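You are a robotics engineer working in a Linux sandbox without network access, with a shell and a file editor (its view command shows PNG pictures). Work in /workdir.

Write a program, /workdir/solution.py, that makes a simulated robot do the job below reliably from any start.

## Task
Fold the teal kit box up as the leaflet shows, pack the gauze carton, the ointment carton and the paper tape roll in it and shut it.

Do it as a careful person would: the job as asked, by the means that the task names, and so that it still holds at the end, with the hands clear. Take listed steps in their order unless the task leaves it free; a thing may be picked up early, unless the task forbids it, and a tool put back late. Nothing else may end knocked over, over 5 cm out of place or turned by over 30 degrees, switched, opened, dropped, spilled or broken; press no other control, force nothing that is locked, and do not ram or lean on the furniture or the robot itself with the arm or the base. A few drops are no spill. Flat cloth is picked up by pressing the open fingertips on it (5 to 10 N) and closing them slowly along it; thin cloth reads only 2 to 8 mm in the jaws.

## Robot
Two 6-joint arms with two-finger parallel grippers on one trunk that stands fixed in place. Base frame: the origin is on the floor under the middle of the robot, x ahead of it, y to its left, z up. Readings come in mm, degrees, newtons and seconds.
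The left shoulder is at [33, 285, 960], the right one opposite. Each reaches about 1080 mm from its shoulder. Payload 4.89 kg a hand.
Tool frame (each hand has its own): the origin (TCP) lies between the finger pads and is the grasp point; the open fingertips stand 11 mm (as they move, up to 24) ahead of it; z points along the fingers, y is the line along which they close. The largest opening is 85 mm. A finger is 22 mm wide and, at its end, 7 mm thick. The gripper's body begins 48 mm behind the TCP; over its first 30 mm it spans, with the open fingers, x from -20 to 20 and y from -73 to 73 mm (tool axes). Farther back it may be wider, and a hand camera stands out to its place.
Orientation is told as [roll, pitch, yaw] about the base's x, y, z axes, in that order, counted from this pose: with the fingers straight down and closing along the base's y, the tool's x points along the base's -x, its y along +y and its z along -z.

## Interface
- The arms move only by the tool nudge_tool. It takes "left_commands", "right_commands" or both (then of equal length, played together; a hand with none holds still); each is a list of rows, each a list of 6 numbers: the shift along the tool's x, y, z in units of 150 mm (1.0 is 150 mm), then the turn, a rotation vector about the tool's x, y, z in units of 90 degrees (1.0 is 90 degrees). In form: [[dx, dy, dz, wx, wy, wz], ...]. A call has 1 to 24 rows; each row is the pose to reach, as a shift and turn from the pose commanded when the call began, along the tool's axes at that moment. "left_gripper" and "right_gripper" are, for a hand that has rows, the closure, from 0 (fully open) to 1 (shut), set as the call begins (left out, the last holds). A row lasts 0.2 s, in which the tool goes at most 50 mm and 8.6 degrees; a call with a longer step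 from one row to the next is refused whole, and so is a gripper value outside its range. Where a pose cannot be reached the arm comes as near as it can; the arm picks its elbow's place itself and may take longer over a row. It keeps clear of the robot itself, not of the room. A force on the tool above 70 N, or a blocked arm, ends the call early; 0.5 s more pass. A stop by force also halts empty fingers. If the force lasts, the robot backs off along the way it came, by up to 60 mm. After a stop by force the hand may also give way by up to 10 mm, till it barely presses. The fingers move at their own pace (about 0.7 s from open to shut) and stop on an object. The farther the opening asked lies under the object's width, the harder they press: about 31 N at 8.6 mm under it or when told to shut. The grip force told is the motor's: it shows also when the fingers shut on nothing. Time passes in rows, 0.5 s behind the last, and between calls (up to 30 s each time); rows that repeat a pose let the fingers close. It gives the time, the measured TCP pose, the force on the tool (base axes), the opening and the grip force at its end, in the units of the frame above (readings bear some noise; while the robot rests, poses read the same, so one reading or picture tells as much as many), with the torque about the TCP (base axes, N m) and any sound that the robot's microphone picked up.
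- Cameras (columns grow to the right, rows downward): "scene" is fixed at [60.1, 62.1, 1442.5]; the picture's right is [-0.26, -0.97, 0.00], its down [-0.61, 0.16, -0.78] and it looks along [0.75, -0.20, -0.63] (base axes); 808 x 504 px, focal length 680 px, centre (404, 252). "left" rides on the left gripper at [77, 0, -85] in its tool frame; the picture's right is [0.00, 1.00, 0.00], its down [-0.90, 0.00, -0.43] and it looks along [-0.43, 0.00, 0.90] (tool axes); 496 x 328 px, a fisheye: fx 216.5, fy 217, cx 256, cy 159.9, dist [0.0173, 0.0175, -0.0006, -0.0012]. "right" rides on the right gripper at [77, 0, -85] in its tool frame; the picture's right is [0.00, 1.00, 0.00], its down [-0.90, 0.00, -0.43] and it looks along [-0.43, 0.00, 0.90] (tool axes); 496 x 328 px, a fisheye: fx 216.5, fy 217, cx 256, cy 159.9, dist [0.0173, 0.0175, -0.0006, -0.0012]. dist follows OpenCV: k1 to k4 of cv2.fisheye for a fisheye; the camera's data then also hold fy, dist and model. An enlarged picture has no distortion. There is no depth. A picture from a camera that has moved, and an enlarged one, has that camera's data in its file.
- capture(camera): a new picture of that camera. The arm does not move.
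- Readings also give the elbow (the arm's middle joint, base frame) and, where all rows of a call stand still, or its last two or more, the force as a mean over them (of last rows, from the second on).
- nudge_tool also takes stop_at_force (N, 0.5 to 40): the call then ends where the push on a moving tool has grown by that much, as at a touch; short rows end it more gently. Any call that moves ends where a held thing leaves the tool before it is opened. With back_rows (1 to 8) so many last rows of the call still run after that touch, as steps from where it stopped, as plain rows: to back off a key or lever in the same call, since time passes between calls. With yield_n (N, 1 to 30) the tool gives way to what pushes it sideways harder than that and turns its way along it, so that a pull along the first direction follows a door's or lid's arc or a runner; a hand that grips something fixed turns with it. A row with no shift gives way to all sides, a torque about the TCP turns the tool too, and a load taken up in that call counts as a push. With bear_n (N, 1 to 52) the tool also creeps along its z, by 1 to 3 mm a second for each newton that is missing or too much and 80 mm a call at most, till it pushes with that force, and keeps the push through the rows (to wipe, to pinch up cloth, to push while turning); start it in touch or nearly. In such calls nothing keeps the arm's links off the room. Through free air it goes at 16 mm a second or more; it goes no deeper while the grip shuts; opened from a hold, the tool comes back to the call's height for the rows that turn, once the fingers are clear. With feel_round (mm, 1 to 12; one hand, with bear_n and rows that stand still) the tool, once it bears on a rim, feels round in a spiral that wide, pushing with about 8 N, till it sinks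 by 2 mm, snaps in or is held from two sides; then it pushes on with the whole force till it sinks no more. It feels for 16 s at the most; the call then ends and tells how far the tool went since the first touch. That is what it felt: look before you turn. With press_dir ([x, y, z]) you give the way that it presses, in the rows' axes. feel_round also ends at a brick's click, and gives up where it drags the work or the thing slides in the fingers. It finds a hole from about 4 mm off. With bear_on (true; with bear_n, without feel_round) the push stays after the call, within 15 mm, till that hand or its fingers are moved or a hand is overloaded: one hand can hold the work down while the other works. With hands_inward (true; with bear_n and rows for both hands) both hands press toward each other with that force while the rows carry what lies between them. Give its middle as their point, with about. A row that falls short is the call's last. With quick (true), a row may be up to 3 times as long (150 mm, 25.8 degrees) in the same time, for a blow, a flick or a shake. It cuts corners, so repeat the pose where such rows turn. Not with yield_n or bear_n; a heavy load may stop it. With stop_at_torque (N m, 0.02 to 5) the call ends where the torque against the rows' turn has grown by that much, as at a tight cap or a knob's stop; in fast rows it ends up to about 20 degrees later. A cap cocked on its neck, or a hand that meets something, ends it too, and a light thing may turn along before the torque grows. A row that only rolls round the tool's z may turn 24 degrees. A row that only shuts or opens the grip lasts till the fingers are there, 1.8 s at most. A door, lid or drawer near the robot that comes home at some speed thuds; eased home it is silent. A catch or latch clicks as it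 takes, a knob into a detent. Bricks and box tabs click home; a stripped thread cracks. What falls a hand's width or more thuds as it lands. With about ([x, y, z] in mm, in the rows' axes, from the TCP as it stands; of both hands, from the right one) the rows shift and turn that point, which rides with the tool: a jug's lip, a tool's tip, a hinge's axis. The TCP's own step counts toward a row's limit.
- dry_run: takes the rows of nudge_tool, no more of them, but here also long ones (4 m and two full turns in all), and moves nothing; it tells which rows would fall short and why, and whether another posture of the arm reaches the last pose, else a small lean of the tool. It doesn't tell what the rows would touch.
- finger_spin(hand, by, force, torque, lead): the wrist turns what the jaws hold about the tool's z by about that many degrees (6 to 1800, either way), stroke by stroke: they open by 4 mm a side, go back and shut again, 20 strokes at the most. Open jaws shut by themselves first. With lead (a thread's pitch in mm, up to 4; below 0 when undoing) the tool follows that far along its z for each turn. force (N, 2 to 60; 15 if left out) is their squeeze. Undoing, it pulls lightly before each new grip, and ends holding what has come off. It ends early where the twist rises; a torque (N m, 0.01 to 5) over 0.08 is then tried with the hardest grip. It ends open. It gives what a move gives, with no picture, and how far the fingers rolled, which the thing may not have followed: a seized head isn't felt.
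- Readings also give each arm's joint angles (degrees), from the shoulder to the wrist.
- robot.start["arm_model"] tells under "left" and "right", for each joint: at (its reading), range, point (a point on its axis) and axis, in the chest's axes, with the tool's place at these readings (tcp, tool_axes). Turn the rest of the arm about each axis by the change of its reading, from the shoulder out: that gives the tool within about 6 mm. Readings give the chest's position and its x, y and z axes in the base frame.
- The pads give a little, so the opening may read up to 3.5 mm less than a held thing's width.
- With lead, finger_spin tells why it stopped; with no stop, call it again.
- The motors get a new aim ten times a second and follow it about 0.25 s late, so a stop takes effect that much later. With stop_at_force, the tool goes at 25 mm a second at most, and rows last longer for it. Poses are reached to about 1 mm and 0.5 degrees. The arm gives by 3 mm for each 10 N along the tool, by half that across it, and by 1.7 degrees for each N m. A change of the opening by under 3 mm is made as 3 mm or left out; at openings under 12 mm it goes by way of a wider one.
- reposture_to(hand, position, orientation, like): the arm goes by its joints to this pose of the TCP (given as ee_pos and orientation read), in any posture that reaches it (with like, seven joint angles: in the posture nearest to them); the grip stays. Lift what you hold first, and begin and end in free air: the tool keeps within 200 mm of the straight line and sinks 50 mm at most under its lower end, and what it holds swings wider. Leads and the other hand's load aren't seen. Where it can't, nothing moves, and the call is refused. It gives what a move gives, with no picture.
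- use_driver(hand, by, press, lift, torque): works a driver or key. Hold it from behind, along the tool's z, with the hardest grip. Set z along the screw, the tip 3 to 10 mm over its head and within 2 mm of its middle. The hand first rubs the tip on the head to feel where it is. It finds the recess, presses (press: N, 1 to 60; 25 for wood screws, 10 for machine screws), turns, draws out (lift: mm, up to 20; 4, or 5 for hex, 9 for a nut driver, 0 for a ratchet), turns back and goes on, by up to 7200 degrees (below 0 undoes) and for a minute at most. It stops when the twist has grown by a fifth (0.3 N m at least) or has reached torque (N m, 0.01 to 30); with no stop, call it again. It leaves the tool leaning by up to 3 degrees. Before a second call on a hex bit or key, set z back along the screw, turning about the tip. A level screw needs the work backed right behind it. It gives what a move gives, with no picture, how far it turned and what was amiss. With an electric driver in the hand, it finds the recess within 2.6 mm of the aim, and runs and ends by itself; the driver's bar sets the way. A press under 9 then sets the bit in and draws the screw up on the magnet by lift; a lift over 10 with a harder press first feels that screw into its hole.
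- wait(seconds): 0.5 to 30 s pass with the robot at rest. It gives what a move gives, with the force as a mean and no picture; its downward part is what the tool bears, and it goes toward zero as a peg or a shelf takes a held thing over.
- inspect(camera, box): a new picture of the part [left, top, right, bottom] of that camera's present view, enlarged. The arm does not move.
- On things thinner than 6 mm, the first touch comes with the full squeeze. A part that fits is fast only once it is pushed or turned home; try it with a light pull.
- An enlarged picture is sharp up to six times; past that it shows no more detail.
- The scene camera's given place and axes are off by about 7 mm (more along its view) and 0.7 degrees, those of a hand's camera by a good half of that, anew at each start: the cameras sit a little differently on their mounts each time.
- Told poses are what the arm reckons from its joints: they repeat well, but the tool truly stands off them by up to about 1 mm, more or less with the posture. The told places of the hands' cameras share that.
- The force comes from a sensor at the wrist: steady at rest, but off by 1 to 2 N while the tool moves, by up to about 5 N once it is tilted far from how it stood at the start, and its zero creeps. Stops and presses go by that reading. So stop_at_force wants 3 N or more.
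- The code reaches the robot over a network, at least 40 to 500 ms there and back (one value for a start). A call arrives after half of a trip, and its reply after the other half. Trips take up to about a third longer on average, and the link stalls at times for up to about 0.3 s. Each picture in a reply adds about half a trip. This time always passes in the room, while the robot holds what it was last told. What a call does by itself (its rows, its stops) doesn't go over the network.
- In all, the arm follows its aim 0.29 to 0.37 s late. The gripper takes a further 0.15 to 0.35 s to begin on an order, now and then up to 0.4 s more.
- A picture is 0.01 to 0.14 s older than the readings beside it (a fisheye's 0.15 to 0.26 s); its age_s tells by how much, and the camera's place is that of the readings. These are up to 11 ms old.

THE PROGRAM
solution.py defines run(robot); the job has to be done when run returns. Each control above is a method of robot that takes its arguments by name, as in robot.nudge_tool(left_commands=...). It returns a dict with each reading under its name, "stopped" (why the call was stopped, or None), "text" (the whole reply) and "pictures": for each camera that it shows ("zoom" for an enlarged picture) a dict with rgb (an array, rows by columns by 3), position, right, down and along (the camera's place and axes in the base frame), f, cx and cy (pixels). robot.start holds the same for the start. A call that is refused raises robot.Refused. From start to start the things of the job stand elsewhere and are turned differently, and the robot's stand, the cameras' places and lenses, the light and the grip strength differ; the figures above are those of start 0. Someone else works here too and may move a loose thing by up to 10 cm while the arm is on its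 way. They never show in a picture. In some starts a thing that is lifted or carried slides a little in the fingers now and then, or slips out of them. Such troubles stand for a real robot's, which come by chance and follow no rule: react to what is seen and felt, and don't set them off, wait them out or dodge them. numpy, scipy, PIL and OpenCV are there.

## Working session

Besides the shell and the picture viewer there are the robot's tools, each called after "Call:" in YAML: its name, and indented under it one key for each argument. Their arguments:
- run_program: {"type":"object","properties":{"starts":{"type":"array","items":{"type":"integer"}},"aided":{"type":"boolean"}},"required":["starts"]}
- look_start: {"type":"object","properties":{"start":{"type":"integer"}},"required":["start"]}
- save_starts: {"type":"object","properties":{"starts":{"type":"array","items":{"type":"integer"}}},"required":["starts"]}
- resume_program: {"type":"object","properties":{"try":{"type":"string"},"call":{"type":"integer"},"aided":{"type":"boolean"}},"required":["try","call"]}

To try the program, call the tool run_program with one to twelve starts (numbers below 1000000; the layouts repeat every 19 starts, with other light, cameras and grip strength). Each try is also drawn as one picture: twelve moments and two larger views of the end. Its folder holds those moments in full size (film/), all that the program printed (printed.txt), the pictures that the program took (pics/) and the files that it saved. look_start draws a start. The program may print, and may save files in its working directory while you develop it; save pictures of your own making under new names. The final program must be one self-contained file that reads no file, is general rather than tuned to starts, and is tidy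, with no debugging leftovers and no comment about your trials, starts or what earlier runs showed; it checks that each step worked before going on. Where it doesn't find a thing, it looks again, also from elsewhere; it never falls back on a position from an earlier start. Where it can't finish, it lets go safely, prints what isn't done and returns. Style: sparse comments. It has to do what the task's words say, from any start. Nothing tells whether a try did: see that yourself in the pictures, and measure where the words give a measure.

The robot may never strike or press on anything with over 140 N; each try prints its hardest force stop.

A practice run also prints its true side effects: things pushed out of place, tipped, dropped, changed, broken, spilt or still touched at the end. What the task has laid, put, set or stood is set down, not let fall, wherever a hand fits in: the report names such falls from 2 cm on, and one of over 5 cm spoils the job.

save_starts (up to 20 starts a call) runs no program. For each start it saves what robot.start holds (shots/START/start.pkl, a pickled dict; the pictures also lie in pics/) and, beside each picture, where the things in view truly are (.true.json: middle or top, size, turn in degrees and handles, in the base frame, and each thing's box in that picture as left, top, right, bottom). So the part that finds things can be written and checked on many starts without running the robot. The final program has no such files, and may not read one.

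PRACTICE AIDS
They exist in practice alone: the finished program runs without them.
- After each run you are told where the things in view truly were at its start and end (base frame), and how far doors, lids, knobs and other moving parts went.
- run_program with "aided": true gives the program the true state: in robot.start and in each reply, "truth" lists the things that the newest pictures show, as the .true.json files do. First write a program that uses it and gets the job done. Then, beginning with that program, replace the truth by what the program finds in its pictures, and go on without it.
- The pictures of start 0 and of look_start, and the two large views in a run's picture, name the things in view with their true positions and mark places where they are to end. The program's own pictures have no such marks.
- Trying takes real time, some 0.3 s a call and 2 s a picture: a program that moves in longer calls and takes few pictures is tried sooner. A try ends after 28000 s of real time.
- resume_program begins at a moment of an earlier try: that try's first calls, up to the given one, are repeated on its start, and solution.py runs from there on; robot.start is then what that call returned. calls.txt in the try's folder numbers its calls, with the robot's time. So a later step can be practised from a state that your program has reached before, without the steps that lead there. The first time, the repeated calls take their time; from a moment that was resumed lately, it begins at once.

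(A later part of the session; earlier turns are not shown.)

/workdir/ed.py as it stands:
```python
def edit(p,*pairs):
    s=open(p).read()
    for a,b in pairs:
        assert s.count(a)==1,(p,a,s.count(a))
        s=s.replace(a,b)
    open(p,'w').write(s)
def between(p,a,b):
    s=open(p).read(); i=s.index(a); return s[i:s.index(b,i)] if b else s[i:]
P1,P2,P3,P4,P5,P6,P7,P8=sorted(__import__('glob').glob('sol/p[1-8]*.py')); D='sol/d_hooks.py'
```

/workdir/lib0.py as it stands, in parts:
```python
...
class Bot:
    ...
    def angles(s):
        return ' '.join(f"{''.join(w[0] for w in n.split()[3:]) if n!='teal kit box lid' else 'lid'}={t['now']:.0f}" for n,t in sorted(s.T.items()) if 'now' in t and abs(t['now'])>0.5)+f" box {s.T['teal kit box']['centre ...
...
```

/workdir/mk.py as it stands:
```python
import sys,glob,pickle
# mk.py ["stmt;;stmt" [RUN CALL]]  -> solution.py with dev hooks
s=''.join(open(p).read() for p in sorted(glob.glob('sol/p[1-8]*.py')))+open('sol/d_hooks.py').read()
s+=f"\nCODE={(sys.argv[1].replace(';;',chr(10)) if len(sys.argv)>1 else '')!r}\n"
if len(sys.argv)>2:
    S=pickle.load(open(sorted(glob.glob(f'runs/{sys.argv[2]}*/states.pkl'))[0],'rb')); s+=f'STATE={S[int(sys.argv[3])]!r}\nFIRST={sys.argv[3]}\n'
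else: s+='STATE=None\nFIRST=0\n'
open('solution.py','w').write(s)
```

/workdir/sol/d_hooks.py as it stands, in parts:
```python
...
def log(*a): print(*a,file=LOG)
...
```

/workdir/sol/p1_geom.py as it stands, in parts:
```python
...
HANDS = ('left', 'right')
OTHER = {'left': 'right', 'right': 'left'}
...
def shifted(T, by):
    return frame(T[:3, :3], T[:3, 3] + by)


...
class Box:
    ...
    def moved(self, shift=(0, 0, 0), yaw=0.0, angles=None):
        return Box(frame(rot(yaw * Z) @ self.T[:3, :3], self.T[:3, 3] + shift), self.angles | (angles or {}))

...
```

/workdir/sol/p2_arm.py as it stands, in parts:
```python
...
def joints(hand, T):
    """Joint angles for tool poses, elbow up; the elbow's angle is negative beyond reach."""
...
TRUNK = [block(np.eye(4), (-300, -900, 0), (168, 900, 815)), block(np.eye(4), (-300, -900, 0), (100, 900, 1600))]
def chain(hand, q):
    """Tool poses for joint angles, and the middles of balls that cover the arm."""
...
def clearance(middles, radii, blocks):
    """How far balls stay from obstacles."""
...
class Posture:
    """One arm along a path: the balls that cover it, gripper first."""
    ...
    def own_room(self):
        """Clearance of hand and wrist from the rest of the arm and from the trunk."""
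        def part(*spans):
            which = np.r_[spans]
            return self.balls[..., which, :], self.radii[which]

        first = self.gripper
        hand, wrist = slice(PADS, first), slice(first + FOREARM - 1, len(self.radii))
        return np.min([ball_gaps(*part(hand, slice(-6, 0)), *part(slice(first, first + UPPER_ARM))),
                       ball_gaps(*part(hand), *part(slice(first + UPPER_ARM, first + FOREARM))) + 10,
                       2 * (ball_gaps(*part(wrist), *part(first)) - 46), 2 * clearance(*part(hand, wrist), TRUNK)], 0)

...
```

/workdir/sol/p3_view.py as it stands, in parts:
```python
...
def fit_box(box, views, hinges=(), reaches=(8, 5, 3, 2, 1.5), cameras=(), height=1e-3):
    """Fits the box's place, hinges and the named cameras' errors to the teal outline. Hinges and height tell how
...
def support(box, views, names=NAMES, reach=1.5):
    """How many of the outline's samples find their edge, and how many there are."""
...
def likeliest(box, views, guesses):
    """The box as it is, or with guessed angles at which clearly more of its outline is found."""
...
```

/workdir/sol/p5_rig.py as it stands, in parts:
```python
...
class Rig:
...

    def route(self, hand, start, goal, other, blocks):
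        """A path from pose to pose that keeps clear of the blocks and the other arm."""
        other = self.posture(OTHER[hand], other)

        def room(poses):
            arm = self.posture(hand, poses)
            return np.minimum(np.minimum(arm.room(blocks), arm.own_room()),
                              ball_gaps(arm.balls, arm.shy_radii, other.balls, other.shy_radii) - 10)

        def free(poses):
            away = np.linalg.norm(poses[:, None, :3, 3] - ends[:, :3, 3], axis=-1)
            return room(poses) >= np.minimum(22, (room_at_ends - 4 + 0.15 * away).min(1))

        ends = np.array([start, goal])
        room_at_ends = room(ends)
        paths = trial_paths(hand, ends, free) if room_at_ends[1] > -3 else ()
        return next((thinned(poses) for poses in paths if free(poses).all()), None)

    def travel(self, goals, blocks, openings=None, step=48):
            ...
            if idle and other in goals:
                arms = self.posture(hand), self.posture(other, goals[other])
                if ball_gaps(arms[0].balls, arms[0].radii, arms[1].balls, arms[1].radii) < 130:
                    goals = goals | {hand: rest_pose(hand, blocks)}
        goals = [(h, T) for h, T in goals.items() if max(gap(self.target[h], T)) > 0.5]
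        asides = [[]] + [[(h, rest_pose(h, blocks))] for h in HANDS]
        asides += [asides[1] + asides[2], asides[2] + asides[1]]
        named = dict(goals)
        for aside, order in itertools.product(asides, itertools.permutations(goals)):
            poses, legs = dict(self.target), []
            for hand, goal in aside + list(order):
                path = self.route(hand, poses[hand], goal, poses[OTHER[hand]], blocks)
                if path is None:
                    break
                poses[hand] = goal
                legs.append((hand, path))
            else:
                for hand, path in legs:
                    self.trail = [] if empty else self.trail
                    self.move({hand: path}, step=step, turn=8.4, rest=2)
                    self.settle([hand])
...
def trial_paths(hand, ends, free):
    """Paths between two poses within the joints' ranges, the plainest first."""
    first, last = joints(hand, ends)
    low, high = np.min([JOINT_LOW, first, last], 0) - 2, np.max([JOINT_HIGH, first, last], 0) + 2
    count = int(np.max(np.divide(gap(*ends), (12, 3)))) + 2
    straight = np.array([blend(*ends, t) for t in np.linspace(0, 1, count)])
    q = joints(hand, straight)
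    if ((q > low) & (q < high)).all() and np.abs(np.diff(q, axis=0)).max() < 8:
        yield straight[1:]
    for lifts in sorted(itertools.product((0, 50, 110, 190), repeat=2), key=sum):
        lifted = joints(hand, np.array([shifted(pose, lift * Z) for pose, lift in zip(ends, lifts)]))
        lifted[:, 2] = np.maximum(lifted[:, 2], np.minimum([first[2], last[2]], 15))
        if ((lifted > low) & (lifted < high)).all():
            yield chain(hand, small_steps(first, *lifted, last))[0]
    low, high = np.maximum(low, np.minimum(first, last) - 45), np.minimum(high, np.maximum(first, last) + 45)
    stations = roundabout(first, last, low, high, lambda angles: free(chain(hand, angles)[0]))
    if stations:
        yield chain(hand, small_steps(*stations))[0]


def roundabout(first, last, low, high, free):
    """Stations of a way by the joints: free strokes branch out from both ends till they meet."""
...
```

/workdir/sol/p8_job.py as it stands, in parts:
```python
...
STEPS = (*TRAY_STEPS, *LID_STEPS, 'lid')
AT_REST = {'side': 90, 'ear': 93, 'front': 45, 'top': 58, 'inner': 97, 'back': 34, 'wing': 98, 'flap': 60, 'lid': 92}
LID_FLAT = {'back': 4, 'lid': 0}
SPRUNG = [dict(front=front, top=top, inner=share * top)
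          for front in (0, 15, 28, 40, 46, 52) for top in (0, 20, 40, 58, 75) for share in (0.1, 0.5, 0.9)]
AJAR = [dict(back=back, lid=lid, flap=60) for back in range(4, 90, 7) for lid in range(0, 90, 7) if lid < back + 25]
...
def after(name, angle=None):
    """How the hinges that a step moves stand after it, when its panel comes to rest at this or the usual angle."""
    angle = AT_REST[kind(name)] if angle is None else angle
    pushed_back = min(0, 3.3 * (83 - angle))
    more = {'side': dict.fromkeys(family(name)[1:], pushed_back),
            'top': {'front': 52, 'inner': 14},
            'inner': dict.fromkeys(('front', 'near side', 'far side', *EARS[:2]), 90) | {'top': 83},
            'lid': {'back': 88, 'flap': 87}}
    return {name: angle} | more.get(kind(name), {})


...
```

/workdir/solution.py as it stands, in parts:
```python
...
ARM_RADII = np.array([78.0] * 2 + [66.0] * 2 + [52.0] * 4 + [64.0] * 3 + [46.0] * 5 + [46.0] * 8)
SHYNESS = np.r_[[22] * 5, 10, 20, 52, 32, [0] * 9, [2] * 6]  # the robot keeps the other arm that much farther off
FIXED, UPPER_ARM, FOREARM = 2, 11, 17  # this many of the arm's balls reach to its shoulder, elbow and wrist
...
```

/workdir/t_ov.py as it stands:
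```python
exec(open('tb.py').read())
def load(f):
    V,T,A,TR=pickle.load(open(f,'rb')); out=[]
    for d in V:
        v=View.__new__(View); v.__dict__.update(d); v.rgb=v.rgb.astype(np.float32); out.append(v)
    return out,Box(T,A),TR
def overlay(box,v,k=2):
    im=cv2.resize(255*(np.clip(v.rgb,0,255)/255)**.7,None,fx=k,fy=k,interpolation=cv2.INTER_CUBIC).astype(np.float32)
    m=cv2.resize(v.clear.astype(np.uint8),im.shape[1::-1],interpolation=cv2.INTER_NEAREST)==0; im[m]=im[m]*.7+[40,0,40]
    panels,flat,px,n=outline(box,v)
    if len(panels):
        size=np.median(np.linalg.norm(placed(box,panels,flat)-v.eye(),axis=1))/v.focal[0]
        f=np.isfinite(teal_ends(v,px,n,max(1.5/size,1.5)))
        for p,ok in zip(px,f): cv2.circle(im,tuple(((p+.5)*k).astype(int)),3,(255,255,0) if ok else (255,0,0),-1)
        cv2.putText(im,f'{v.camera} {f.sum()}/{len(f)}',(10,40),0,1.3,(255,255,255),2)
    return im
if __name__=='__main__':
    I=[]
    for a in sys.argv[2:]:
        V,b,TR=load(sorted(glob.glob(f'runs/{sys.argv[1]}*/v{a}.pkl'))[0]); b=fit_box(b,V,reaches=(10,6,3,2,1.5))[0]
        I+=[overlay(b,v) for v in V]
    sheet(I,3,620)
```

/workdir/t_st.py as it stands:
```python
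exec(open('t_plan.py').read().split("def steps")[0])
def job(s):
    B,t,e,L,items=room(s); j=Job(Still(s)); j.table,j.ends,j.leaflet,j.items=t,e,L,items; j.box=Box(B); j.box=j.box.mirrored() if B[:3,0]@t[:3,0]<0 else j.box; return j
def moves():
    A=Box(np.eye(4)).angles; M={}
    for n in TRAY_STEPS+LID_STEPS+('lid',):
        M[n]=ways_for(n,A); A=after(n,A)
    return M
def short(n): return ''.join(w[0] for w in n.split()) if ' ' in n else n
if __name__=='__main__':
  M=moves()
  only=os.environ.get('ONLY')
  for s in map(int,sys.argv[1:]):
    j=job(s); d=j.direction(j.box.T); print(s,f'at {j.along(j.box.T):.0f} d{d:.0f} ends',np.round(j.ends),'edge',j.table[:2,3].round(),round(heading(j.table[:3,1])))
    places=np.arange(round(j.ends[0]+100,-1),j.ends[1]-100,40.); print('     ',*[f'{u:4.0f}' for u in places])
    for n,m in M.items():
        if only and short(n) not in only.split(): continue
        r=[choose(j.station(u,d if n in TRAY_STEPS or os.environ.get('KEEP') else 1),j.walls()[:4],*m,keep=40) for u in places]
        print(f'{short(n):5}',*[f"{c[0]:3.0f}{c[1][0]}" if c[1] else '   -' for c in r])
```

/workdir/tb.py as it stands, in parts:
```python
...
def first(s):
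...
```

```bash
cd /workdir && grep -B9 -A8 "REACH 467" runs/062_start59/log.txt | cut -c1-260; grep -B4 -A3 "REACH" runs/062_start62/log.txt | cut -c1-260; for s in 54 59 64; do awk '/fold top/{f=1} /fold back/{f=0} f' runs/062_start$s/log.txt | cut -c1-170; done
```

```text
   plan l turn 0 lean 0 [0, 0, 0, 0] [8, 48, 3, 180]
 442 ointm box -250,382,38 err [-1.3  0.7] 0 z750
   holds 449 24.5 27.6 15.0
 454 see -45,-131,0.1 err [0.3 1.2] 0.1 0.89/604 sd0.2
   holds 455 24.5 27.6 15.0
 462 see -45,-131,0.1 err [0.3 1.2] 0.2 0.90/623 sd0.2
 465 ointm box 7,48,-0 err [-1.2  0.9] 0 z753
#465 shift_item paper tape roll
   plan r turn 0 lean 30 [0, 0, 0, 140] [48, -18, 3, 120]
  REACH 467 right hand out of reach, approached as far as the arm can: row 1 (row 1: the arm would meet the robot's body; short by 7.0 mm and 3.0 degrees) gap 133 18,20 own 128 28
   SHORT 467 right 303 113 q [ 45.8  31.6   0.  107.8 104.3  46.6 -18. ] want [ 57.4  47.1  75.5 141.9  66.6 131.4]
  REACH 468 right hand out of reach, approached as far as the arm can: row 2 (row 2: the arm would meet the robot's body; short by 4.0 mm and 1.0 degrees) gap 148 18,20 own 128 32
   SHORT 468 right 348 42 q [ 43.9  31.3   0.  109.6 103.8  45.3 -26.1] want [ 11.6  65.8  47.8 113.3  30.2 -90.5]
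 TROUBLE 468 NoWay the right hand did not get to its place in draw_back move _settled settle
 470 see -46,-131,-0.1 err [0.1 2.1] -0.1 0.92/360 sd0.2
#470 change_station lid
#470 carry
   plan l[0,15]
 225 see -46,-81,0.6 err [ 0.4 -0.3] 0.4 0.89/442 sd0.2 nbe=92(91)
#225 fold front 90
   plan l[90,60,12] r[10,-5,3,150,-15,0]
 233 see -46,-81,0.7 err [ 0.2 -0.2] 0.5 0.89/406 sd0.2
  REACH 238 left hand out of reach, approached as far as the arm can: row 16 (row 16: the arm would meet the other arm; short by 7.0 mm and 0.0 degrees) gap 30 16,18 own 66 132
   SHORT 238 left 8 0 q [ 64.7  65.4   0.   50.7  73.  137.   51.8] want [ 64.5  65.9  49.2  72.5 137.3  51.3]
 244 see -48,-80,-1.6 err [0.1 0.2] 0.3 0.87/415 sd0.3 front=39(38)
#244 fold top 97
#242 fold top 97
   plan l[30,0,-20] r[0,25,3,210,0,30]
 248 see -45,-16,-0.1 err [-0.7  0.4] -0.0 0.91/364 sd0.2
 261 see -46,-15,-0.0 err [-0.5 -0.4] 0.0 0.83/428 sd0.3 front=49(50) top=19(50) inner=1(2)
#261 fold top 97
   plan l[30,0,-20] r[0,25,3,210,0,30]
 266 see -46,-15,0.0 err [-0.6 -0.6] 0.1 0.79/395 sd0.3 top=19(50)
 279 see -46,-15,0.0 err [-0.4  0.7] 0.1 0.85/423 sd0.3 front=37(39) top=40(51) inner=23(13)
#279 roll_over
   plan l[0,0] r[0,42,3,240,0,30]
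 285 see -46,-15,-0.0 err [-0.6  0.9] 0.0 0.86/494 sd0.2 top=40(51) inner=23(13)
 306 see -47,-14,0.0 err [-0.3 -0.1] 0.1 0.89/434 sd0.3 front=88(90) top=83(78)
   plan l[0,-70,51,0,0,0]
 312 see -48,-14,-0.2 err [0.6 0.5] -0.2 0.92/466 sd0.2 top=83(78)
   314 heard: click, click
 319 see -48,-14,-0.3 err [0.8 0.5] -0.2 0.94/444 sd0.2
#220 fold top 97
   plan r[150,20,-20] l[0,25,3,330,-15,15]
 225 see -48,-127,0.2 err [-0.3  0.3] 0.3 0.86/523 sd0.2
 237 see -48,-126,0.4 err [-1.3  0.5] 0.4 0.83/488 sd0.3 front=51(51) top=14(50) inner=3(2)
#237 fold top 97
   plan r[90,10,-20] l[0,25,3,330,-15,15]
 242 see -48,-126,0.4 err [-1.5  0.3] 0.5 0.71/352 sd0.3 top=14(50)
 254 see -48,-126,0.4 err [-1.3  0.4] 0.5 0.85/316 sd0.3 front=41(40) top=58(51) inner=7(15)
#254 roll_over
   plan r[180,20] l[0,25,3,330,0,30]
 260 see -49,-125,0.3 err [-0.4  0.9] 0.4 0.89/534 sd0.3 top=58(51) inner=7(15)
 281 see -48,-124,0.1 err [0.3 0.5] 0.2 0.88/364 sd0.3 front=88(90) top=83(77) inner=97(102)
   plan l[0,-70,51,0,0,0]
 286 see -48,-125,0.1 err [-0.2  0.7] 0.1 0.95/632 sd0.2 top=83(77) inner=97(102)
   288 heard: click, click
 292 see -48,-125,0.1 err [-0.   0.6] 0.1 0.96/625 sd0.2
#259 fold top 97
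   plan l[30,0,-20] r[0,25,3,210,0,30]
 265 see -46,-3,-0.3 err [-0.5  0.6] 0.0 0.95/382 sd0.2
 278 see -46,-1,-0.2 err [-0.2  0.8] 0.0 0.95/416 sd0.3 front=50(50) top=24(49) inner=24(2)
#278 roll_over
   plan l[0,0] r[0,42,3,240,0,30]
 284 see -46,-2,-0.2 err [-0.6  1. ] 0.1 0.91/440 sd0.3 top=24(49) inner=24(2)
 304 see -47,-1,-0.6 err [0.9 1.1] -0.3 0.90/459 sd0.2 front=89(90)
   plan l[0,-70,51,0,0,0]
 310 see -48,-1,-0.6 err [1.  1.4] -0.3 0.96/457 sd0.2
   312 heard: click, click
 317 see -47,-1,-0.6 err [1.  1.1] -0.3 0.94/454 sd0.2
```

```bash
cd /workdir && cat > t_x.py <<'EOF'
exec(open('t_ov.py').read().split("if __name__")[0])
P=chain('right',np.array([45.8,31.6,107.8,104.3,46.6,-18]))[0]
for op in (75,):
    a=Posture('right',P,op); f=a.gripper
    G=np.linalg.norm(a.balls[:f,None]-a.balls[f:f+18],axis=-1)-a.radii[:f,None]-a.radii[f:f+18]
    for k in np.argsort(G.ravel())[:6]: i,m=np.unravel_index(k,G.shape); print(i-f,m,round(G[i,m]),end=' | ')
    print(a.own_room(),P[:3,3],a.balls[f+8:f+11].round().tolist(),a.balls[f+16:].round().tolist())
cal=[o for o in pickle.load(open('runs/049_start0/cal.pkl','rb')) if o]
import re,collections
O=collections.defaultdict(list)
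for R,m,t in cal:
    x=re.search(r'row (\d+): the arm would meet the other',t)
    if not x: continue
    k=int(x[1])-1; A=[Posture(h,R[h][k],85) for h in HANDS]; G=np.linalg.norm(A[0].balls[:,None]-A[1].balls,axis=-1)-A[0].shy_radii[:,None]-A[1].shy_radii
    i,n=np.unravel_index(G.argmin(),G.shape)
    if G.min()>5: print(round(G.min()),i-f,n-f,end=' | ')
print()
S2=[dict(front=front, top=top, inner=share * top) for front in (0, 15, 28, 40, 46, 52) for top in (0, 15, 30, 40, 50, 60, 75) for share in (0.05, 0.3, 0.9)]
for d in sorted(glob.glob('runs/062*'))+sorted(glob.glob('runs/059*')):
    L=open(d+'/log.txt').read().splitlines()
    for n,l in enumerate(L):
        if 'fold top' in l:
            m=next((x for x in L[n:] if 'front=' in x and 'inner=' in x and 'top=' in x and ' see ' in x),None)
            if not m: continue
            V,b,TR=load(f'{d}/v{int(m.split()[0]):03d}.pkl'); b=b.moved(angles=dict(front=50,top=50,inner=2))
            box=likeliest(fit_box(b,V,reaches=(10,6,3))[0],V,S2); H=['top','front','inner']
            fit,_=fit_box(box,V,{k:2 for k,a in box.angles.items() if abs(a)>3}|dict.fromkeys(H,5),reaches=(5,3,2,1.5))
            print(d[-2:],m[m.index('front='):],'->',[round(fit.angles[k]) for k in ('front','top','inner')],support(fit,V))
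EOF
OMP_NUM_THREADS=1 python t_x.py; grep -n "def roll_ways" -B32 -A32 sol/p6_ways.py
```

```text
-3 17 135 | -2 17 142 | -1 17 179 | -13 17 182 | -3 16 189 | -17 17 190 | 61.19816013839102 [164.4 118.1 823. ] [[115.0, -163.0, 1322.0], [165.0, -212.0, 1322.0], [215.0, -260.0, 1322.0]] [[400.0, -84.0, 1024.0], [354.0, -39.0, 1024.0], [288.0, 7.0, 1033.0], [323.0, 42.0, 998.0], [366.0, 72.0, 976.0], [334.0, 79.0, 952.0], [303.0, 86.0, 928.0], [272.0, 93.0, 904.0]]

53 front=50(50) top=23(49) inner=26(2) -> [51, 49, 1] (np.int64(418), 510)
54 front=49(50) top=19(50) inner=1(2) -> [51, 49, 2] (np.int64(339), 370)
54 front=37(39) top=40(51) inner=23(13) -> [39, 33, 1] (np.int64(359), 444)
59 front=51(51) top=14(50) inner=3(2) -> [51, 50, 1] (np.int64(406), 479)
59 front=41(40) top=58(51) inner=7(15) -> [41, 50, 16] (np.int64(269), 313)
62 front=51(50) top=42(50) inner=7(2) -> [51, 49, 1] (np.int64(433), 469)
64 front=50(50) top=24(49) inner=24(2) -> [49, 47, 1] (np.int64(389), 411)
66 front=50(50) top=25(48) inner=26(2) -> [53, 48, 0] (np.int64(369), 401)
42 front=50(51) top=22(30) inner=19(27) -> [51, 51, 3] (np.int64(362), 408)
43 front=50(51) top=39(49) inner=7(2) -> [50, 49, 2] (np.int64(283), 457)
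44 front=51(51) top=24(49) inner=25(2) -> [53, 47, -1] (np.int64(457), 543)
58 front=49(51) top=29(50) inner=19(2) -> [50, 49, 2] (np.int64(403), 449)
246-
247-    choices = [(spin, *lean, np.hypot(*lean) / 20) for spin in SPINS for lean in leans(30, 15) if lean[1] <= 0]
248-    return Ways(make, choices, card(angles, ['near side', 'far side']))
249-
250-
251-def top_ways(angles):
252-    """A shut finger pushes the front wall up and bends its upper part over the ears. Stages as for a side."""
253-    front, top, inner = (angles[name] for name in family('front'))
254-    states = [(a, top, inner) for a in np.linspace(front - 14, 90, 6)]
255-    states += [(90, a, a / 8) for a in range(12, 97, 12) if a > top] + [(90, 97, 25)]
256-
257-    def make(spin, lean_x, lean_y):
258-        def at(state):
259-            spot = np.interp(sum(state), (45, 90), (-152, -161)) * Y
260-            return touching('inner', dict(zip(family('front'), state)), tilt(spin, lean_x, lean_y), spot)
261-
262-        start, back = at(states[0]), [at(state) for state in ((90, 80, 10), (75, 60, 10), (45, 50, 5))]
263-        outside = shifted(start, -35 * Y)
264-        return [raised(outside, 115)], [outside], [start], [at(s) for s in states[1:]], back, [raised(back[-1], 115)]
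265-
266-    choices = [(spin, lean_x, lean_y, abs(lean_x) / 8 + abs(lean_y + 20) / 10)
267-               for spin in SPINS for lean_x in (-20, -10, 0, 10, 20) for lean_y in (-30, -20, -10)]
268-    return Ways(make, choices, beside(angles, 'front'))
269-
270-
271-ROLL_OPENING = 40.0
272-# Opening, y and height while the inner wall goes down. A fingertip that has to slide down a slope would curl.
273-# The pinch rises with the wall as its tabs ride over the base, and then draws them down into their slots.
274-ROLL_ARC = ((40, -57.5, 42), (40, -58.5, 39), (36, -60.5, 33), (31, -63, 27), (27, -64.5, 19), (27, -64, 6),
275-            (18, -67.5, 9.5), (0, -70.5, 12), (0, -72, 13), (0, -70.5, 4))
276-
277-
278:def roll_ways(angles):
279-    """The half open gripper takes the bent wall between its fingers. One sets it upright and backs it, the other
280-    brings the inner wall down. Stages: above, upright, down, out."""
281-    def make(spin, lean_x):
282-        def at(y, z, lean=0.0, off=0):
283-            return tool((0, y, z + 11 * np.sin(np.radians(abs(lean_x)))), rot(lean * X) @ tilt(spin, lean_x),
284-                        (0, off if spin == 0 else -off, tip_lead(ROLL_OPENING)))
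285-
286-        upright = [PANELS['front'].bent(a - 90) @ at(-77, 42, np.clip(a - 42, 0, 24), -ROLL_OPENING / 2)
287-                   for a in np.linspace(min(angles['front'], 60), 90, 6)]
288-        outside = shifted(upright[0], -40 * upright[0][:3, 2])
289-        return [raised(outside, 130)], [outside, *upright], [at(y, z) for _, y, z in ROLL_ARC], [at(-69, 7), at(-69, 90)]
290-
291-    choices = [(spin, lean, abs(lean) / 4) for spin in (0, 180) for lean in (-20, -10, 0, 10, 20)]
292-    return Ways(make, choices, beside(angles, 'front'), opening=ROLL_OPENING)
293-
294-
295-FRONT_FINGER = grid((-11, 11), (0,), np.arange(-30, 0.1, 2))
296-FRONT_FINGER = np.vstack([FRONT_FINGER + d * Y for d in (-3.5, 3.5)])
297-
298-
299-def shut_ways(angles):
300-    """From the near side, one finger of the open gripper swings the lid over, while the other comes to lie
301-    behind the back wall and keeps it upright. Stages: above, in, up, over, flap in, down, home, out."""
302-    def make(spin, lean, turn):
303-        side = 1 if spin == 180 else -1
304-        tip = np.array([0, 46 * side, tip_lead(WIDEST)])
305-
306-        def at(wall, lid, x, roll, behind=None):
307-            R = rot(-roll * X) @ rot(turn * Z) @ tilt(spin, lean)
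308-            F = panel_frame('lid', {'back': wall, 'lid': lid})
309-            pusher, backer = ((FRONT_FINGER - d * tip * Y) @ R.T + x * X for d in (0, 2))
310-            point = apply(F, [x, 122, -SKIN - (pusher[pusher[:, 0] < 88.6] @ F[:3, 2]).max()])
```

```bash
cd /workdir && cat > t_x.py <<'EOF'
exec(open('tb.py').read())
cal=[o for o in pickle.load(open('runs/049_start0/cal.pkl','rb')) if o]
import re,collections
ok=[];bad=[]
for R,m,t in cal:
    x=re.search(r'row (\d+): the arm would meet the other',t); k=int(x[1])-1 if x else 23
    A=[Posture(h,R[h][:k+1],85) for h in HANDS]; f=A[0].gripper
    G=np.linalg.norm(A[0].balls[:,:,None]-A[1].balls[:,None],axis=-1)-A[0].radii[:,None]-A[1].radii
    g=np.minimum(G[:,f+16].min(1),G[:,:,f+16].min(1))
    if k>0: ok.append(g[:k].min())
    i,n=np.unravel_index(G[k].argmin(),G[k].shape)
    if x and 16 in (i-f,n-f): bad.append((round(g[k]),int(i-f),int(n-f)))
print(np.sort(ok)[:20].round(),sorted(bad))
P=chain('left',np.array([64.7,65.4,50.7,73,137,51.8]))[0]; a=Posture('left',P,0); f=a.gripper
S=pickle.load(open('runs/062_start62/states.pkl','rb'))[244]; Q=shifted(np.array(S['target']['right']),-117*Z); b=Posture('right',Q,0)
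G=np.linalg.norm(a.balls[:,None]-b.balls,axis=-1)-a.radii[:,None]-b.radii
for k in np.argsort(G.ravel())[:8]: i,m=np.unravel_index(k,G.shape); print(i-f,m-f,round(G[i,m]),end=' | ')
EOF
OMP_NUM_THREADS=1 python t_x.py
```

```text
[ 56.  62.  83.  97.  99. 101. 105. 107. 109. 109. 110. 110. 111. 111. 111. 111. 114. 115. 115. 116.] []
16 18 17 | 16 17 24 | 15 18 28 | 16 15 41 | -11 -2 45 | -12 -2 51 | -10 -2 52 | 14 18 52 | 
```

```bash
cd /workdir && cat > t_e.py <<'EOF'
from ed import *
edit(P2,("2 * clearance(*part(hand, wrist), TRUNK)], 0)","2 * clearance(*part(slice(0, first), wrist), TRUNK)], 0)"))
edit(P8,("'top': 58, 'inner': 97,","'top': 50, 'inner': 97,"),("'top': {'front': 52, 'inner': 14},","'top': {'front': 50, 'inner': 2},"),
("for top in (0, 20, 40, 58, 75) for share in (0.1, 0.5, 0.9)]","for top in (0, 15, 30, 40, 50, 60, 75) for share in (0.05, 0.3, 0.9)]"))
edit(P5,("def route(self, hand, start, goal, other, blocks):","def route(self, hand, start, goal, other, blocks, plain):"),
("paths = trial_paths(hand, ends, free) if room_at_ends[1] > -3 else ()","paths = trial_paths(hand, ends, None if plain else free) if room_at_ends[1] > -3 else ()"),
("for aside, order in itertools.product(asides, itertools.permutations(goals)):","for plain, aside, order in itertools.product((True, False), asides, itertools.permutations(goals)):"),
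("poses[OTHER[hand]], blocks)\n","poses[OTHER[hand]], blocks, plain)\n"),
('''    """Paths between two poses within the joints' ranges, the plainest first."""''','''    """Paths between two poses within the joints' ranges, the plainest first; with a test for free poses, also a
    roundabout one."""'''),
("    stations = roundabout(first,","    stations = free and roundabout(first,"))
EOF
python t_e.py; sed -e 's/\*rng.uniform(-40,40,2))/rng.uniform(-70,30),rng.uniform(-45,45))/' -e 's/(max(i,k)<0 and rng.random()<.6)/not (11<=i<=18 or 11<=k<=18) or (16 not in (i,k) and rng.random()<.8)/' -e 's/default_rng(1)/default_rng(5)/' -e 's/<260/<240/' -e 's/rng.uniform(430,850),rng.uniform(-330,330)/rng.uniform(430,800),rng.uniform(-380,380)/' exp/cal.txt > exp/cal3.txt; python mk.py "$(cat exp/cal3.txt)"
```

```text
(no output)
```

Call:
run_program:
  starts: [0]
  aided: true

```text
start 0: the program ran to its end; ended at 355 s after 240 calls; force stops 0; side effects: none; picture: runs/063_start0/film.png
truly, at the start (base frame, mm): teal kit box middle [728.0, -20.0, 741.0], turned -131.0 degrees; gauze carton middle [924.0, -357.0, 751.0], turned -38.0 degrees; teal kit box inside top [730.0, -21.0, 743.0], turned -131.0 degrees; ointment carton middle [1105.0, -297.0, 750.0], turned 153.0 degrees; paper tape roll middle [734.0, 243.0, 749.0], turned -72.0 degrees; teal kit box inner wall middle [613.0, 79.0, 741.0], turned to 0.0 degrees (shut 90.0, open 0.0); teal kit box left front ear middle [728.0, 132.0, 741.0], turned to -0.0 degrees (shut 90.0, open 0.0); teal kit box wall top middle [633.0, 62.0, 741.0], turned to -0.0 degrees (shut 90.0, open 0.0); teal kit box front wall middle [654.0, 44.0, 741.0], turned to -0.0 degrees (shut 90.0, open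 0.0); teal kit box right back ear middle [727.0, -172.0, 741.0], turned to 0.0 degrees (shut 90.0, open 0.0); teal kit box right lid wing middle [807.0, -227.0, 741.0], turned to 0.0 degrees (shut 90.0, open 0.0); teal kit box left side middle [804.0, 67.0, 741.0], turned to 0.0 degrees (shut 90.0, open 0.0); teal kit box right side middle [653.0, -108.0, 741.0], turned to 0.0 degrees (shut 90.0, open 0.0); teal kit box right front ear middle [577.0, -43.0, 741.0], turned to -0.0 degrees (shut 90.0, open 0.0); teal kit box back wall middle [803.0, -84.0, 741.0], turned to -0.0 degrees (shut 90.0, open 0.0); teal kit box lid middle [873.0, -145.0, 741.0], turned to 0.0 degrees (shut 90.0, open 0.0)
truly, at the end (base frame, mm): teal kit box middle [728.0, -20.0, 741.0], turned -131.0 degrees; gauze carton middle [924.0, -357.0, 751.0], turned -38.0 degrees; teal kit box inside top [730.0, -21.0, 743.0], turned -131.0 degrees; ointment carton middle [1105.0, -297.0, 750.0], turned 153.0 degrees; paper tape roll middle [734.0, 243.0, 749.0], turned -72.0 degrees; teal kit box inner wall middle [613.0, 79.0, 741.0], turned to 0.0 degrees (shut 90.0, open 0.0); teal kit box left front ear middle [728.0, 132.0, 741.0], turned to -0.0 degrees (shut 90.0, open 0.0); teal kit box wall top middle [633.0, 62.0, 741.0], turned to -0.0 degrees (shut 90.0, open 0.0); teal kit box front wall middle [654.0, 44.0, 741.0], turned to -0.0 degrees (shut 90.0, open 0.0); teal kit box right back ear middle [727.0, -172.0, 741.0], turned to 0.0 degrees (shut 90.0, open 0.0); teal kit box right lid wing middle [807.0, -227.0, 741.0], turned to 0.0 degrees (shut 90.0, open 0.0); teal kit box left side middle [804.0, 67.0, 741.0], turned to 0.0 degrees (shut 90.0, open 0.0); teal kit box right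 side middle [653.0, -108.0, 741.0], turned to 0.0 degrees (shut 90.0, open 0.0); teal kit box right front ear middle [577.0, -43.0, 741.0], turned to -0.0 degrees (shut 90.0, open 0.0); teal kit box back wall middle [803.0, -84.0, 741.0], turned to -0.0 degrees (shut 90.0, open 0.0); teal kit box lid middle [873.0, -145.0, 741.0], turned to 0.0 degrees (shut 90.0, open 0.0)
truly, parts that move: teal kit box inner wall turns from 90 (shut) to 0 (open) degrees: 0 at the start, 0 to 0 on the way, 0 at the end; teal kit box left front ear turns from 90 (shut) to 0 (open) degrees: -0 at the start, -0 to -0 on the way, -0 at the end; teal kit box wall top turns from 90 (shut) to 0 (open) degrees: -0 at the start, -0 to -0 on the way, -0 at the end; teal kit box front wall turns from 90 (shut) to 0 (open) degrees: -0 at the start, -0 to -0 on the way, -0 at the end; teal kit box right back ear turns from 90 (shut) to 0 (open) degrees: 0 at the start, 0 to 0 on the way, 0 at the end; teal kit box right lid wing turns from 90 (shut) to 0 (open) degrees: 0 at the start, 0 to 0 on the way, 0 at the end; teal kit box left side turns from 90 (shut) to 0 (open) degrees: 0 at the start, 0 to 0 on the way, 0 at the end; teal kit box right side turns from 90 (shut) to 0 (open) degrees: 0 at the start, 0 to 0 on the way, 0 at the end
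```

```bash
cd /workdir && cat > t_x.py <<'EOF'
exec(open('tb.py').read())
import re,collections
from scipy.optimize import minimize
cal=[o for r in ('049','063') for o in pickle.load(open(f'runs/{r}_start0/cal.pkl','rb')) if o]
bad=collections.defaultdict(list); ok=collections.defaultdict(list); other=[]
for R,m,t in cal:
    x=re.search(r'row (\d+): ([^;]*)',t)
    k=int(x[1])-1 if x else 23
    A=[Posture(h,R[h][:k+1],85) for h in HANDS]; f=A[0].gripper
    G=np.linalg.norm(A[0].balls[:,:,None]-A[1].balls[:,None],axis=-1)-A[0].shy_radii[:,None]-A[1].shy_radii
    i,n=np.unravel_index(G[k].argmin(),G[k].shape); key=tuple(sorted((max(int(i-f),-1),max(int(n-f),-1))))
    if x and 'other arm' in x[2]: bad[key].append(round(G[k].min()))
    elif x and 'body' in x[2]:
        h='left' if t.startswith('left') else 'right'; other.append((round(Posture(h,R[h][k],85).own_room()),joints(h,R[h][k]).round().tolist()))
for key in sorted(bad):
    if max(bad[key])>2: print(key,sorted(bad[key]))
print(other)
EOF
OMP_NUM_THREADS=1 python t_x.py
```

```text
(-1, 18) [-30, -30, -30, -28, -28, -27, -26, -26, -26, -25, -24, -23, -22, -22, -21, -21, -21, -20, -20, -20, -19, -19, -19, -18, -18, -17, -17, -17, -17, -17, -16, -15, -15, -15, -15, -15, -14, -14, -14, -14, -14, -13, -13, -13, -13, -12, -12, -12, -12, -12, -12, -11, -11, -11, -11, -11, -11, -11, -11, -10, -10, -10, -10, -10, -10, -10, -10, -9, -9, -9, -8, -8, -8, -8, -7, -7, -7, -7, -7, -7, -6, -6, -6, -5, -4, -2, 2, 3, 3]
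(7, 20) [-33, -30, -26, -22, -21, -16, -12, -9, -5, -4, -2, 4]
(8, 20) [-28, -20, -17, -8, -7, -5, 3]
[]
```

```bash
cd /workdir && cat >> t_x.py <<'EOF'
print({k:(len(v),max(v)) for k,v in sorted(bad.items()) if 16 in k or 17 in k or 15 in k})
EOF
OMP_NUM_THREADS=1 python t_x.py | tail -1
```

```text
{}
```

```bash
cd /workdir && cat > t_x.py <<'EOF'
exec(open('tb.py').read())
import re,collections
cal=[o for o in pickle.load(open(f'runs/063_start0/cal.pkl','rb')) if o]
C=collections.defaultdict(list)
for R,m,t in cal:
    x=re.search(r'row (\d+): ([^;]*)',t); k=int(x[1])-1 if x else 23
    A=[Posture(h,R[h][k],85) for h in HANDS]; f=A[0].gripper
    G=np.linalg.norm(A[0].balls[:,None]-A[1].balls,axis=-1)-A[0].radii[:,None]-A[1].radii
    i,n=np.unravel_index(G.argmin(),G.shape); key=tuple(sorted((max(int(i-f),-1),max(int(n-f),-1))))
    C[(x[2][-9:] if x else 'ok',key)].append(round(G.min()))
for k in sorted(C): print(k,len(C[k]),min(C[k]),max(C[k]))
print(len(cal)); 
EOF
OMP_NUM_THREADS=1 python t_x.py; grep -n "75<g" exp/cal3.txt
```

```text
('ok', (-1, 18)) 42 -20 12
('ok', (-1, 20)) 1 5 5
('ok', (-1, 22)) 1 4 4
('ok', (18, 20)) 11 -10 16
('ok', (18, 21)) 8 -15 3
('ok', (18, 22)) 2 -11 3
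('ok', (19, 20)) 1 19 19
('other arm', (-1, -1)) 1 -20 -20
('other arm', (-1, 14)) 1 -14 -14
('other arm', (-1, 18)) 78 -28 5
('other arm', (6, 18)) 1 -6 -6
('other arm', (7, 18)) 2 14 17
('other arm', (8, 18)) 4 23 34
('other arm', (18, 20)) 51 -23 6
('other arm', (18, 21)) 10 -21 -6
('other arm', (18, 22)) 3 -17 -8
('shoulder)', (-1, 18)) 9 76 117
('shoulder)', (18, 20)) 11 78 116
('shoulder)', (18, 21)) 3 76 115
240
13:    if not 75<g<120 or not (11<=i<=18 or 11<=k<=18) or (16 not in (i,k) and rng.random()<.8): continue
```

```bash
cd /workdir && cat > t_e.py <<'EOF'
from ed import *
edit(P2,("SHYNESS = np.r_[[22] * 5, 10, 20, 52, 32, [0] * 9, [2] * 6]  # the robot keeps the other arm that much farther off","SHYNESS = np.r_[[22] * 5, 10, 20, 52, 32, [0] * 7, 26, 0, [2] * 6]  # the robot keeps the other arm so much farther off"))
EOF
python t_e.py; cat > fin.py <<'EOF'
import glob,re
# the final program: the sources without the dev stubs
s=''.join(open(p).read() for p in sorted(glob.glob('sol/p[1-8]*.py')))
s=re.sub(r'    def (report|report_item|note_trouble)\(.*\n        pass\n\n','',s)
s=re.sub(r' *self\.(report|report_item|note_trouble)\(.*\n','',s)
assert 'report' not in s and 'pickle' not in s
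open('solution.py','w').write(s.rstrip()+'\n'); compile(s,'solution.py','exec')
EOF
export OMP_NUM_THREADS=1; (python t_dry.py 16 2 7 9 5 0 1 3 4 > /tmp/dryA.txt 2>&1 &) ; timeout 570 python t_dry.py 6 8 10 11 12 13 14 > /tmp/dryB.txt 2>&1; cat /tmp/dryA.txt /tmp/dryB.txt
```

```text
16 calls 280 rows 3061 cpu 62 [-26, -26, -26, -26, -26, -290, -290] prep:views7; front:{'own': 4}; top:{'own': 4}; fw:{'wall': 8}
2 calls 265 rows 2954 cpu 87 [-143, -143, -143, -143, -143, -143, -143] prep:views7 moved p; fw:{'wall': 10}
7 calls 299 rows 3226 cpu 62 [-2, -2, -2, -2, -2, -112, -112] prep:views8 moved o moved p
9 calls 270 rows 2969 cpu 63 [-43, -43, -43, -43, -43, -241, -241] prep:views8; O:{'wall': 7}
5 calls 297 rows 3225 cpu 65 [-89, -89, -89, -89, -89, -89, -89] prep:views8 moved g
0 calls 255 rows 2800 cpu 65 [-107, -107, -107, -107, -107, -107, -107] prep:views8
1 calls 296 rows 3253 cpu 55 [64, 64, 64, 64, 64, -112, -112] prep:views8 moved g; fs:{'wall': 6}; O:{'wall': 9}
6 calls 261 rows 2818 cpu 82 [-129, -129, -129, -129, -129, -129, -129] prep:views7 moved p; fw:{'wall': 2}
8 calls 276 rows 3135 cpu 63 [-175, -175, -175, -175, -175, -175, -175] prep:views8 moved g; fw:{'leaf': 6}
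10 calls 256 rows 2859 cpu 66 [-126, -126, -126, -126, -126, -126, -126] prep:views8
11 calls 269 rows 3001 cpu 63 [-24, -24, -24, -24, -24, -156, -156] prep:views8
12 calls 275 rows 3107 cpu 85 [-113, -113, -113, -113, -113, -333, -333] prep:views7; fw:{'wall': 6}
13 calls 262 rows 2874 cpu 62 [-61, -61, -61, -61, -61, -215, -215] prep:views8; fs:{'wall': 10}
14 calls 265 rows 2847 cpu 83 [-106, -106, -106, -106, -106, -106, -106] prep:views7 moved p; fw:{'wall': 3}
```

```bash
cd /workdir && rm -rf sol_bak064; cp -r sol sol_bak064; python mk.py; df -h . | tail -1; du -sh runs
```

```text
/dev/vda        252G   11G   71G  14% /
9.4G	runs
```

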